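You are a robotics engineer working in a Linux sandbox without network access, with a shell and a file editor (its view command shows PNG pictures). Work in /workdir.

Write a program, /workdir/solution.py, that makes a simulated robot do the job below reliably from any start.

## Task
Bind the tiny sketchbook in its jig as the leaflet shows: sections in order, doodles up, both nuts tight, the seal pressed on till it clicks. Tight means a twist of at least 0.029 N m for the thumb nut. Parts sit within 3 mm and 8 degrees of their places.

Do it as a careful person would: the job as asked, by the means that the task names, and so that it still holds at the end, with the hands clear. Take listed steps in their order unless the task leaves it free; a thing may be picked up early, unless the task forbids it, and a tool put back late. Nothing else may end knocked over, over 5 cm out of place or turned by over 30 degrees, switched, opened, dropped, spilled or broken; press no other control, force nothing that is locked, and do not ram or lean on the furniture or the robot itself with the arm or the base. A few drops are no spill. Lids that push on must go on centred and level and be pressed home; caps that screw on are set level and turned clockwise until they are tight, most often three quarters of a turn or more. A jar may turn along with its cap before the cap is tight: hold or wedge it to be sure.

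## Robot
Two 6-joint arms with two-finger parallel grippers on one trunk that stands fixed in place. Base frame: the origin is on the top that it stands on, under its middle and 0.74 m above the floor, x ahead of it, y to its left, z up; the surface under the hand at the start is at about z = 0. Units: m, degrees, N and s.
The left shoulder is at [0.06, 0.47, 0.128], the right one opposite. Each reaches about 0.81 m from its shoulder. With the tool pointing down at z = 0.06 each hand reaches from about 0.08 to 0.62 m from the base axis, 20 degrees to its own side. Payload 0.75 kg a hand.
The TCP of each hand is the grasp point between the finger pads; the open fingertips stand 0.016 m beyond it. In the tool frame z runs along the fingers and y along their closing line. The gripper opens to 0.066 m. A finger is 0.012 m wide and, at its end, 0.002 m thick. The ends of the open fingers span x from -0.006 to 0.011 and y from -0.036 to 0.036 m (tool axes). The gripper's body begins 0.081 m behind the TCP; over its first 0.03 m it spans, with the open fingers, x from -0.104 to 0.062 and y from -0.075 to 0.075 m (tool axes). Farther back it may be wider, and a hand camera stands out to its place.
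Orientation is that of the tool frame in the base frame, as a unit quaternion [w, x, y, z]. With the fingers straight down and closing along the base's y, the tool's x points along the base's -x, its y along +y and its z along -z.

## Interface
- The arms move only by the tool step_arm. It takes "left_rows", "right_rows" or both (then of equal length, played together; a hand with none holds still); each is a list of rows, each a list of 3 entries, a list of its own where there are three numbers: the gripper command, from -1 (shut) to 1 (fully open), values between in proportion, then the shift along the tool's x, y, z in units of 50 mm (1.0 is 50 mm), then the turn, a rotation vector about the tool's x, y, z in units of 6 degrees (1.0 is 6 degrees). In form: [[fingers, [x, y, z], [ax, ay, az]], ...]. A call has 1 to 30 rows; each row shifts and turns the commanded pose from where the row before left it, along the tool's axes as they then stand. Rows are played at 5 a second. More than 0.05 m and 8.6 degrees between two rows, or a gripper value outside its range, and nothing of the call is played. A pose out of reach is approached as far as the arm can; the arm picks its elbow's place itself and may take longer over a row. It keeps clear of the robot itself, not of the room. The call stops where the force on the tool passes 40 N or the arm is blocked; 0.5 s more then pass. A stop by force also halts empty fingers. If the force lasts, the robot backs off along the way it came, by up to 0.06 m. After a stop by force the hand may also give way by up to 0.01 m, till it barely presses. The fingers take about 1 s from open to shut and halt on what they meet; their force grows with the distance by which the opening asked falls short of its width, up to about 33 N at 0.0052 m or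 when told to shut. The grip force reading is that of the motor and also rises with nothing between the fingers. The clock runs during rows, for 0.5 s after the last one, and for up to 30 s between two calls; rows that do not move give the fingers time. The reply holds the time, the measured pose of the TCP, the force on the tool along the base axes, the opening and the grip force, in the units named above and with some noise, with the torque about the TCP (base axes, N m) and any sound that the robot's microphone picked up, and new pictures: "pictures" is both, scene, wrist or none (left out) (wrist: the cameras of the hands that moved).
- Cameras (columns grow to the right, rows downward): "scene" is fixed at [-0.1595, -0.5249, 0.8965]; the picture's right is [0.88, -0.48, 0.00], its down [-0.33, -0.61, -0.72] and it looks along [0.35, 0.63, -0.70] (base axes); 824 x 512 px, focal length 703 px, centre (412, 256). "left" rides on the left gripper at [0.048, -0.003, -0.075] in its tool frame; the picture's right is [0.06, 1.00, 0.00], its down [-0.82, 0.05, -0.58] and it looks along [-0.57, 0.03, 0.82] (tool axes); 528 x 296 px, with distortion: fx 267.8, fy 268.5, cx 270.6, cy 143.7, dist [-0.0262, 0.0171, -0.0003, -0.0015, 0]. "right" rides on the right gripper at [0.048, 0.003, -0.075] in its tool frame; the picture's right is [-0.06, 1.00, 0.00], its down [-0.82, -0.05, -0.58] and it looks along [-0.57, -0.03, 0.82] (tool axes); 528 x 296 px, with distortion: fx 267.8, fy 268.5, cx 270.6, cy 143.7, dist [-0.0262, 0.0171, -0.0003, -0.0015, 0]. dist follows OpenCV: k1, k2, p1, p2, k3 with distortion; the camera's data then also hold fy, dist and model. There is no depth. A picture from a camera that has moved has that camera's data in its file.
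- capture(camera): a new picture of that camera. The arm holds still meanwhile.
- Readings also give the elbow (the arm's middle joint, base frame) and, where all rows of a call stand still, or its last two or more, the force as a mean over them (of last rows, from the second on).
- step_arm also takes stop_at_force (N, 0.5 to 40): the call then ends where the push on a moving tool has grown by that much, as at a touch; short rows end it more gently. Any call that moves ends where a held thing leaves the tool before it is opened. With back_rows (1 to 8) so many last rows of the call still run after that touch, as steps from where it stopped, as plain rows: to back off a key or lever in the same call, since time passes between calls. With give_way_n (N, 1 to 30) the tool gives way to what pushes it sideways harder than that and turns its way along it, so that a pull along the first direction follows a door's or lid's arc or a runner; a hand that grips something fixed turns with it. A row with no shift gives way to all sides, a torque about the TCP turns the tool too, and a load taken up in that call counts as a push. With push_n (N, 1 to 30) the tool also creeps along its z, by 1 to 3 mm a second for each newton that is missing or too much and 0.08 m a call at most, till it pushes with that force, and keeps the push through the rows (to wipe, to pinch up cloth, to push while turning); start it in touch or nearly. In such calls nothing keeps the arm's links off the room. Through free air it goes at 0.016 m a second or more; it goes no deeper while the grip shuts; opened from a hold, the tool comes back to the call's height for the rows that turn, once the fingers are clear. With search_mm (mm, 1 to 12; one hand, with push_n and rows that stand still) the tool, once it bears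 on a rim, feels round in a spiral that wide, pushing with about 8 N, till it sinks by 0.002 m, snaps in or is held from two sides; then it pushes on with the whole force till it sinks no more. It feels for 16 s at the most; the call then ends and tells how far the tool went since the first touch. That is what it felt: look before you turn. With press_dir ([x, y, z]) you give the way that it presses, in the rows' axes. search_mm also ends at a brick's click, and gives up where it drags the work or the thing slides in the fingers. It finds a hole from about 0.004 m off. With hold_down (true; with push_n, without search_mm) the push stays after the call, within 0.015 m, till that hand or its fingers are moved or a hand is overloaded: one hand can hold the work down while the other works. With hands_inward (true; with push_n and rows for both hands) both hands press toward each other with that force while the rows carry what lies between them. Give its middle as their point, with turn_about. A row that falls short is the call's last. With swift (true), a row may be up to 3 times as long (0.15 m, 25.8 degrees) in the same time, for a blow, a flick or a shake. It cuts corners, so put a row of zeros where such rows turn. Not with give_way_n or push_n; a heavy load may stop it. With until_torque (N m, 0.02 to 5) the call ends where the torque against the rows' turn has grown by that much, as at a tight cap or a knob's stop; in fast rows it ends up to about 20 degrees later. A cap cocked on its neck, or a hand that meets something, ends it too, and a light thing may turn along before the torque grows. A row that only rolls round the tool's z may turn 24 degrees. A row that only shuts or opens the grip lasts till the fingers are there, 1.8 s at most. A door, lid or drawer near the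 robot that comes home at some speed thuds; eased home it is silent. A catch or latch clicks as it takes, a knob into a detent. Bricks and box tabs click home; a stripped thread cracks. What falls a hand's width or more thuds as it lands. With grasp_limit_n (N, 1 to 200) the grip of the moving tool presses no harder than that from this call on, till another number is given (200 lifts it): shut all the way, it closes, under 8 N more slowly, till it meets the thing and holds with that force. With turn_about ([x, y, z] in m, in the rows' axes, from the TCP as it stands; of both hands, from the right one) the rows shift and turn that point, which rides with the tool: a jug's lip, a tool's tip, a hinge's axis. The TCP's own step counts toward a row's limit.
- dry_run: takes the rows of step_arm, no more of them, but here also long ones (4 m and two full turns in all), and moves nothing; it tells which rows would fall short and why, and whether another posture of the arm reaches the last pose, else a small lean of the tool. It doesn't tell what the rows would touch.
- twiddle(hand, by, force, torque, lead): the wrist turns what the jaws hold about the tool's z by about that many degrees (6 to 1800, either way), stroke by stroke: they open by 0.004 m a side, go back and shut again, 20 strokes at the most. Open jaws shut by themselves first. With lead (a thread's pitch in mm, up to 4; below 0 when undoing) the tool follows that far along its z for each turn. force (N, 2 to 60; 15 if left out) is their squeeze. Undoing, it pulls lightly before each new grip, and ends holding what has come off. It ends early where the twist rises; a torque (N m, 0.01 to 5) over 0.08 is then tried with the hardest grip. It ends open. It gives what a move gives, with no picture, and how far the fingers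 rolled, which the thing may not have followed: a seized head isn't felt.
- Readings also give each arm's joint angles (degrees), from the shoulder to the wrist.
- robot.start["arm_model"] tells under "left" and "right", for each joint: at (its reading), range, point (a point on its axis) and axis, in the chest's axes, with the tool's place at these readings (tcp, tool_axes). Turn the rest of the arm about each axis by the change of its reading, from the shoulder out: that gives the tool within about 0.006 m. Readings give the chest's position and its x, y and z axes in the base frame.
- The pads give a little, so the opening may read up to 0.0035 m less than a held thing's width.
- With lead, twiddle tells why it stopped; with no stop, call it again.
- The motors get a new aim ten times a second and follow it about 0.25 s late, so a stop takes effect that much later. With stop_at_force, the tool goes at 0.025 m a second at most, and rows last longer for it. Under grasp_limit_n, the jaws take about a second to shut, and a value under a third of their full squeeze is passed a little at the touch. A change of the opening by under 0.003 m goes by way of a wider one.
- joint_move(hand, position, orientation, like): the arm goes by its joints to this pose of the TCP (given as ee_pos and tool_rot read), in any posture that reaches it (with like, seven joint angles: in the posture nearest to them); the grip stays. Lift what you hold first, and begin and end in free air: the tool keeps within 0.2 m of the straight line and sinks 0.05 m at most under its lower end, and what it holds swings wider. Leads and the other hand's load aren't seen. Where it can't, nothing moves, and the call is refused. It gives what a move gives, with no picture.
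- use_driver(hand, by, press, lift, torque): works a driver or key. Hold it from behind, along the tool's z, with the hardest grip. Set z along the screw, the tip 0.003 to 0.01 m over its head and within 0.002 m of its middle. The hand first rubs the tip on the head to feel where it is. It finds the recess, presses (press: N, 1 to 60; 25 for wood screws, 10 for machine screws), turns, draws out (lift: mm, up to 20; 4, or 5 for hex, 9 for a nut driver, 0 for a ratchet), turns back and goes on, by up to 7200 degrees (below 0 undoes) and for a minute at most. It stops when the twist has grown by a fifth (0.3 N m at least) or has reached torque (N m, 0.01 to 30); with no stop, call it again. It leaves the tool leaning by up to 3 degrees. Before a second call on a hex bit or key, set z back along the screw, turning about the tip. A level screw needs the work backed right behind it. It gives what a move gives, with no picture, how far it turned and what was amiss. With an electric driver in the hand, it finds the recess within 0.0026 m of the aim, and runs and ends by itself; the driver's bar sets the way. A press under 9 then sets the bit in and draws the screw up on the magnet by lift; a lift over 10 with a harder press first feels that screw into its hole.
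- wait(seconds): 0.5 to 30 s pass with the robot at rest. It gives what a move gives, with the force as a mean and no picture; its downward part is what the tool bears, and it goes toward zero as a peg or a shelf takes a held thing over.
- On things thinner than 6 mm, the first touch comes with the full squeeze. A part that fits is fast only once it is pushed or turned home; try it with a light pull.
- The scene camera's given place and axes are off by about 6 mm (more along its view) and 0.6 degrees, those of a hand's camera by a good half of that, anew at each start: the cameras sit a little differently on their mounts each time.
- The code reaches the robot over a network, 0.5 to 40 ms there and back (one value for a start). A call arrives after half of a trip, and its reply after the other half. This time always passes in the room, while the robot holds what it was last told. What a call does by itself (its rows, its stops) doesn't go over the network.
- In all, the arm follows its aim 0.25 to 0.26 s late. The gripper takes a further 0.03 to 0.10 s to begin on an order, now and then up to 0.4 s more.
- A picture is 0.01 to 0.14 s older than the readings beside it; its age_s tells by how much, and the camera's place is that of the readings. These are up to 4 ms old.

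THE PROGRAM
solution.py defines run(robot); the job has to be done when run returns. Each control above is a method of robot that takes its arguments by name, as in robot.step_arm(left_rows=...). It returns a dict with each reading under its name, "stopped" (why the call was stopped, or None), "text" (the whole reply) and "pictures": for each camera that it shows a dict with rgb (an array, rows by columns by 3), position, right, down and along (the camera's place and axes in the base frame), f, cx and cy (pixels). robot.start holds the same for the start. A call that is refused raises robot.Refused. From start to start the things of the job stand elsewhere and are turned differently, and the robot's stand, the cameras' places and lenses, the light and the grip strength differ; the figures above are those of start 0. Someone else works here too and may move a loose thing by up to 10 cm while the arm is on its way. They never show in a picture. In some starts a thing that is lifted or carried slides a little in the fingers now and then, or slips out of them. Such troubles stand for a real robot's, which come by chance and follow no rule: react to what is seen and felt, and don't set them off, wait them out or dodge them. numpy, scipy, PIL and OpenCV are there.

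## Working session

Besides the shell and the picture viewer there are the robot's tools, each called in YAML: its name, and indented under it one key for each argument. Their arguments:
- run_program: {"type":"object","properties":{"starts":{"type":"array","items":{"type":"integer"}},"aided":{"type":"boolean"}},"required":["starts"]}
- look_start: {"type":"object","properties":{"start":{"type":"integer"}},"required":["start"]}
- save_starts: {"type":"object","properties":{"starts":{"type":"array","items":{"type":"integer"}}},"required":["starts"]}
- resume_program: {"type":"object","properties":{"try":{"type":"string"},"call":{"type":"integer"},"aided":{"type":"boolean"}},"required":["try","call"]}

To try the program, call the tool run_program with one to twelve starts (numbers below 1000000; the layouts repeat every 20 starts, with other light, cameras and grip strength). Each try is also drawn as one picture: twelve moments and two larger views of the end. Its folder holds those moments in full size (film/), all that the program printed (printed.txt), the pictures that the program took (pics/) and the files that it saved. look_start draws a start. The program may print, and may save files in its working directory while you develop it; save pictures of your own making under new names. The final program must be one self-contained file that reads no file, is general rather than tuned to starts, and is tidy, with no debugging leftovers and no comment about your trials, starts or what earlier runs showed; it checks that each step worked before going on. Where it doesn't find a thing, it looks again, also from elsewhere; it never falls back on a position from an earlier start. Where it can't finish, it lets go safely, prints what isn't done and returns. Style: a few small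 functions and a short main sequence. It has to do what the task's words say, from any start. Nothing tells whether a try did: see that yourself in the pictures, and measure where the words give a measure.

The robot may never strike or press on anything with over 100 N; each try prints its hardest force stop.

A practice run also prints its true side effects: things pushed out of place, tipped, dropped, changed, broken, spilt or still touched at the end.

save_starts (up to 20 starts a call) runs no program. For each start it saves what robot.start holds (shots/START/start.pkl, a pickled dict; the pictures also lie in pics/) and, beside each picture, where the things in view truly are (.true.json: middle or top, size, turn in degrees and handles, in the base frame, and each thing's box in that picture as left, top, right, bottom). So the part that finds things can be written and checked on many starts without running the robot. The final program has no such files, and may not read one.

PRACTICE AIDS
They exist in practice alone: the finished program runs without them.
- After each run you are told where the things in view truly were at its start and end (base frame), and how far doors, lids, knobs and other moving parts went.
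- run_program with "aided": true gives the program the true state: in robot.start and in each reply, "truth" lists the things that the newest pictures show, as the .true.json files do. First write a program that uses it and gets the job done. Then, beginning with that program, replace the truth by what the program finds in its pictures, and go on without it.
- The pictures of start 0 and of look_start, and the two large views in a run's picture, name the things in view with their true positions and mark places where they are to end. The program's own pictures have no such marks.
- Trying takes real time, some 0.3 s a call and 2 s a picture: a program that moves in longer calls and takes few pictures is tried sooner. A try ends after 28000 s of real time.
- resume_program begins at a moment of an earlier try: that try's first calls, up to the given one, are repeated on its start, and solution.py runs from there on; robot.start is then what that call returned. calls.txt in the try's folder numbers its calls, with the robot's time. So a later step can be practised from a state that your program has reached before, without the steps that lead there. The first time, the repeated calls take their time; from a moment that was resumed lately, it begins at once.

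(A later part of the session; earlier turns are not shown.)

View /workdir/tmp/a.png

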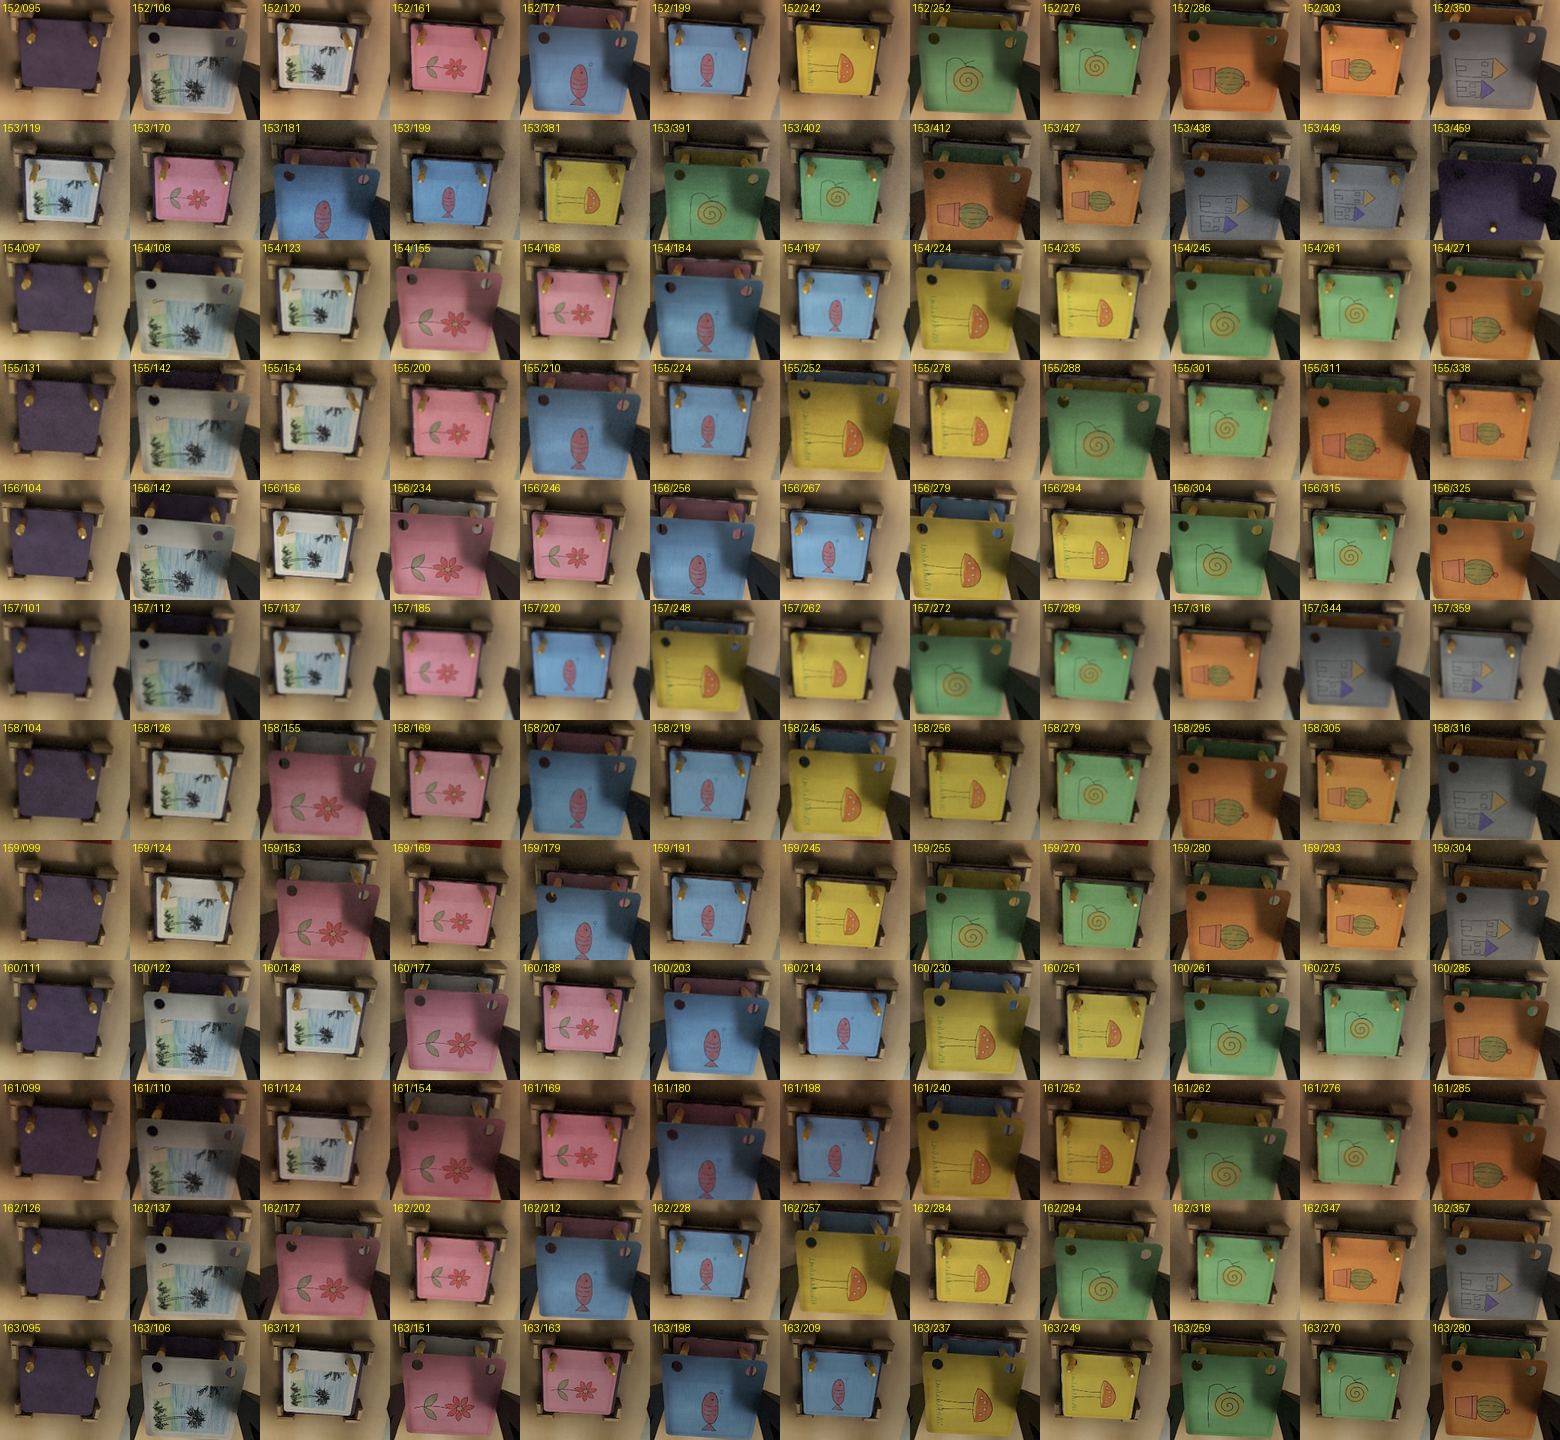

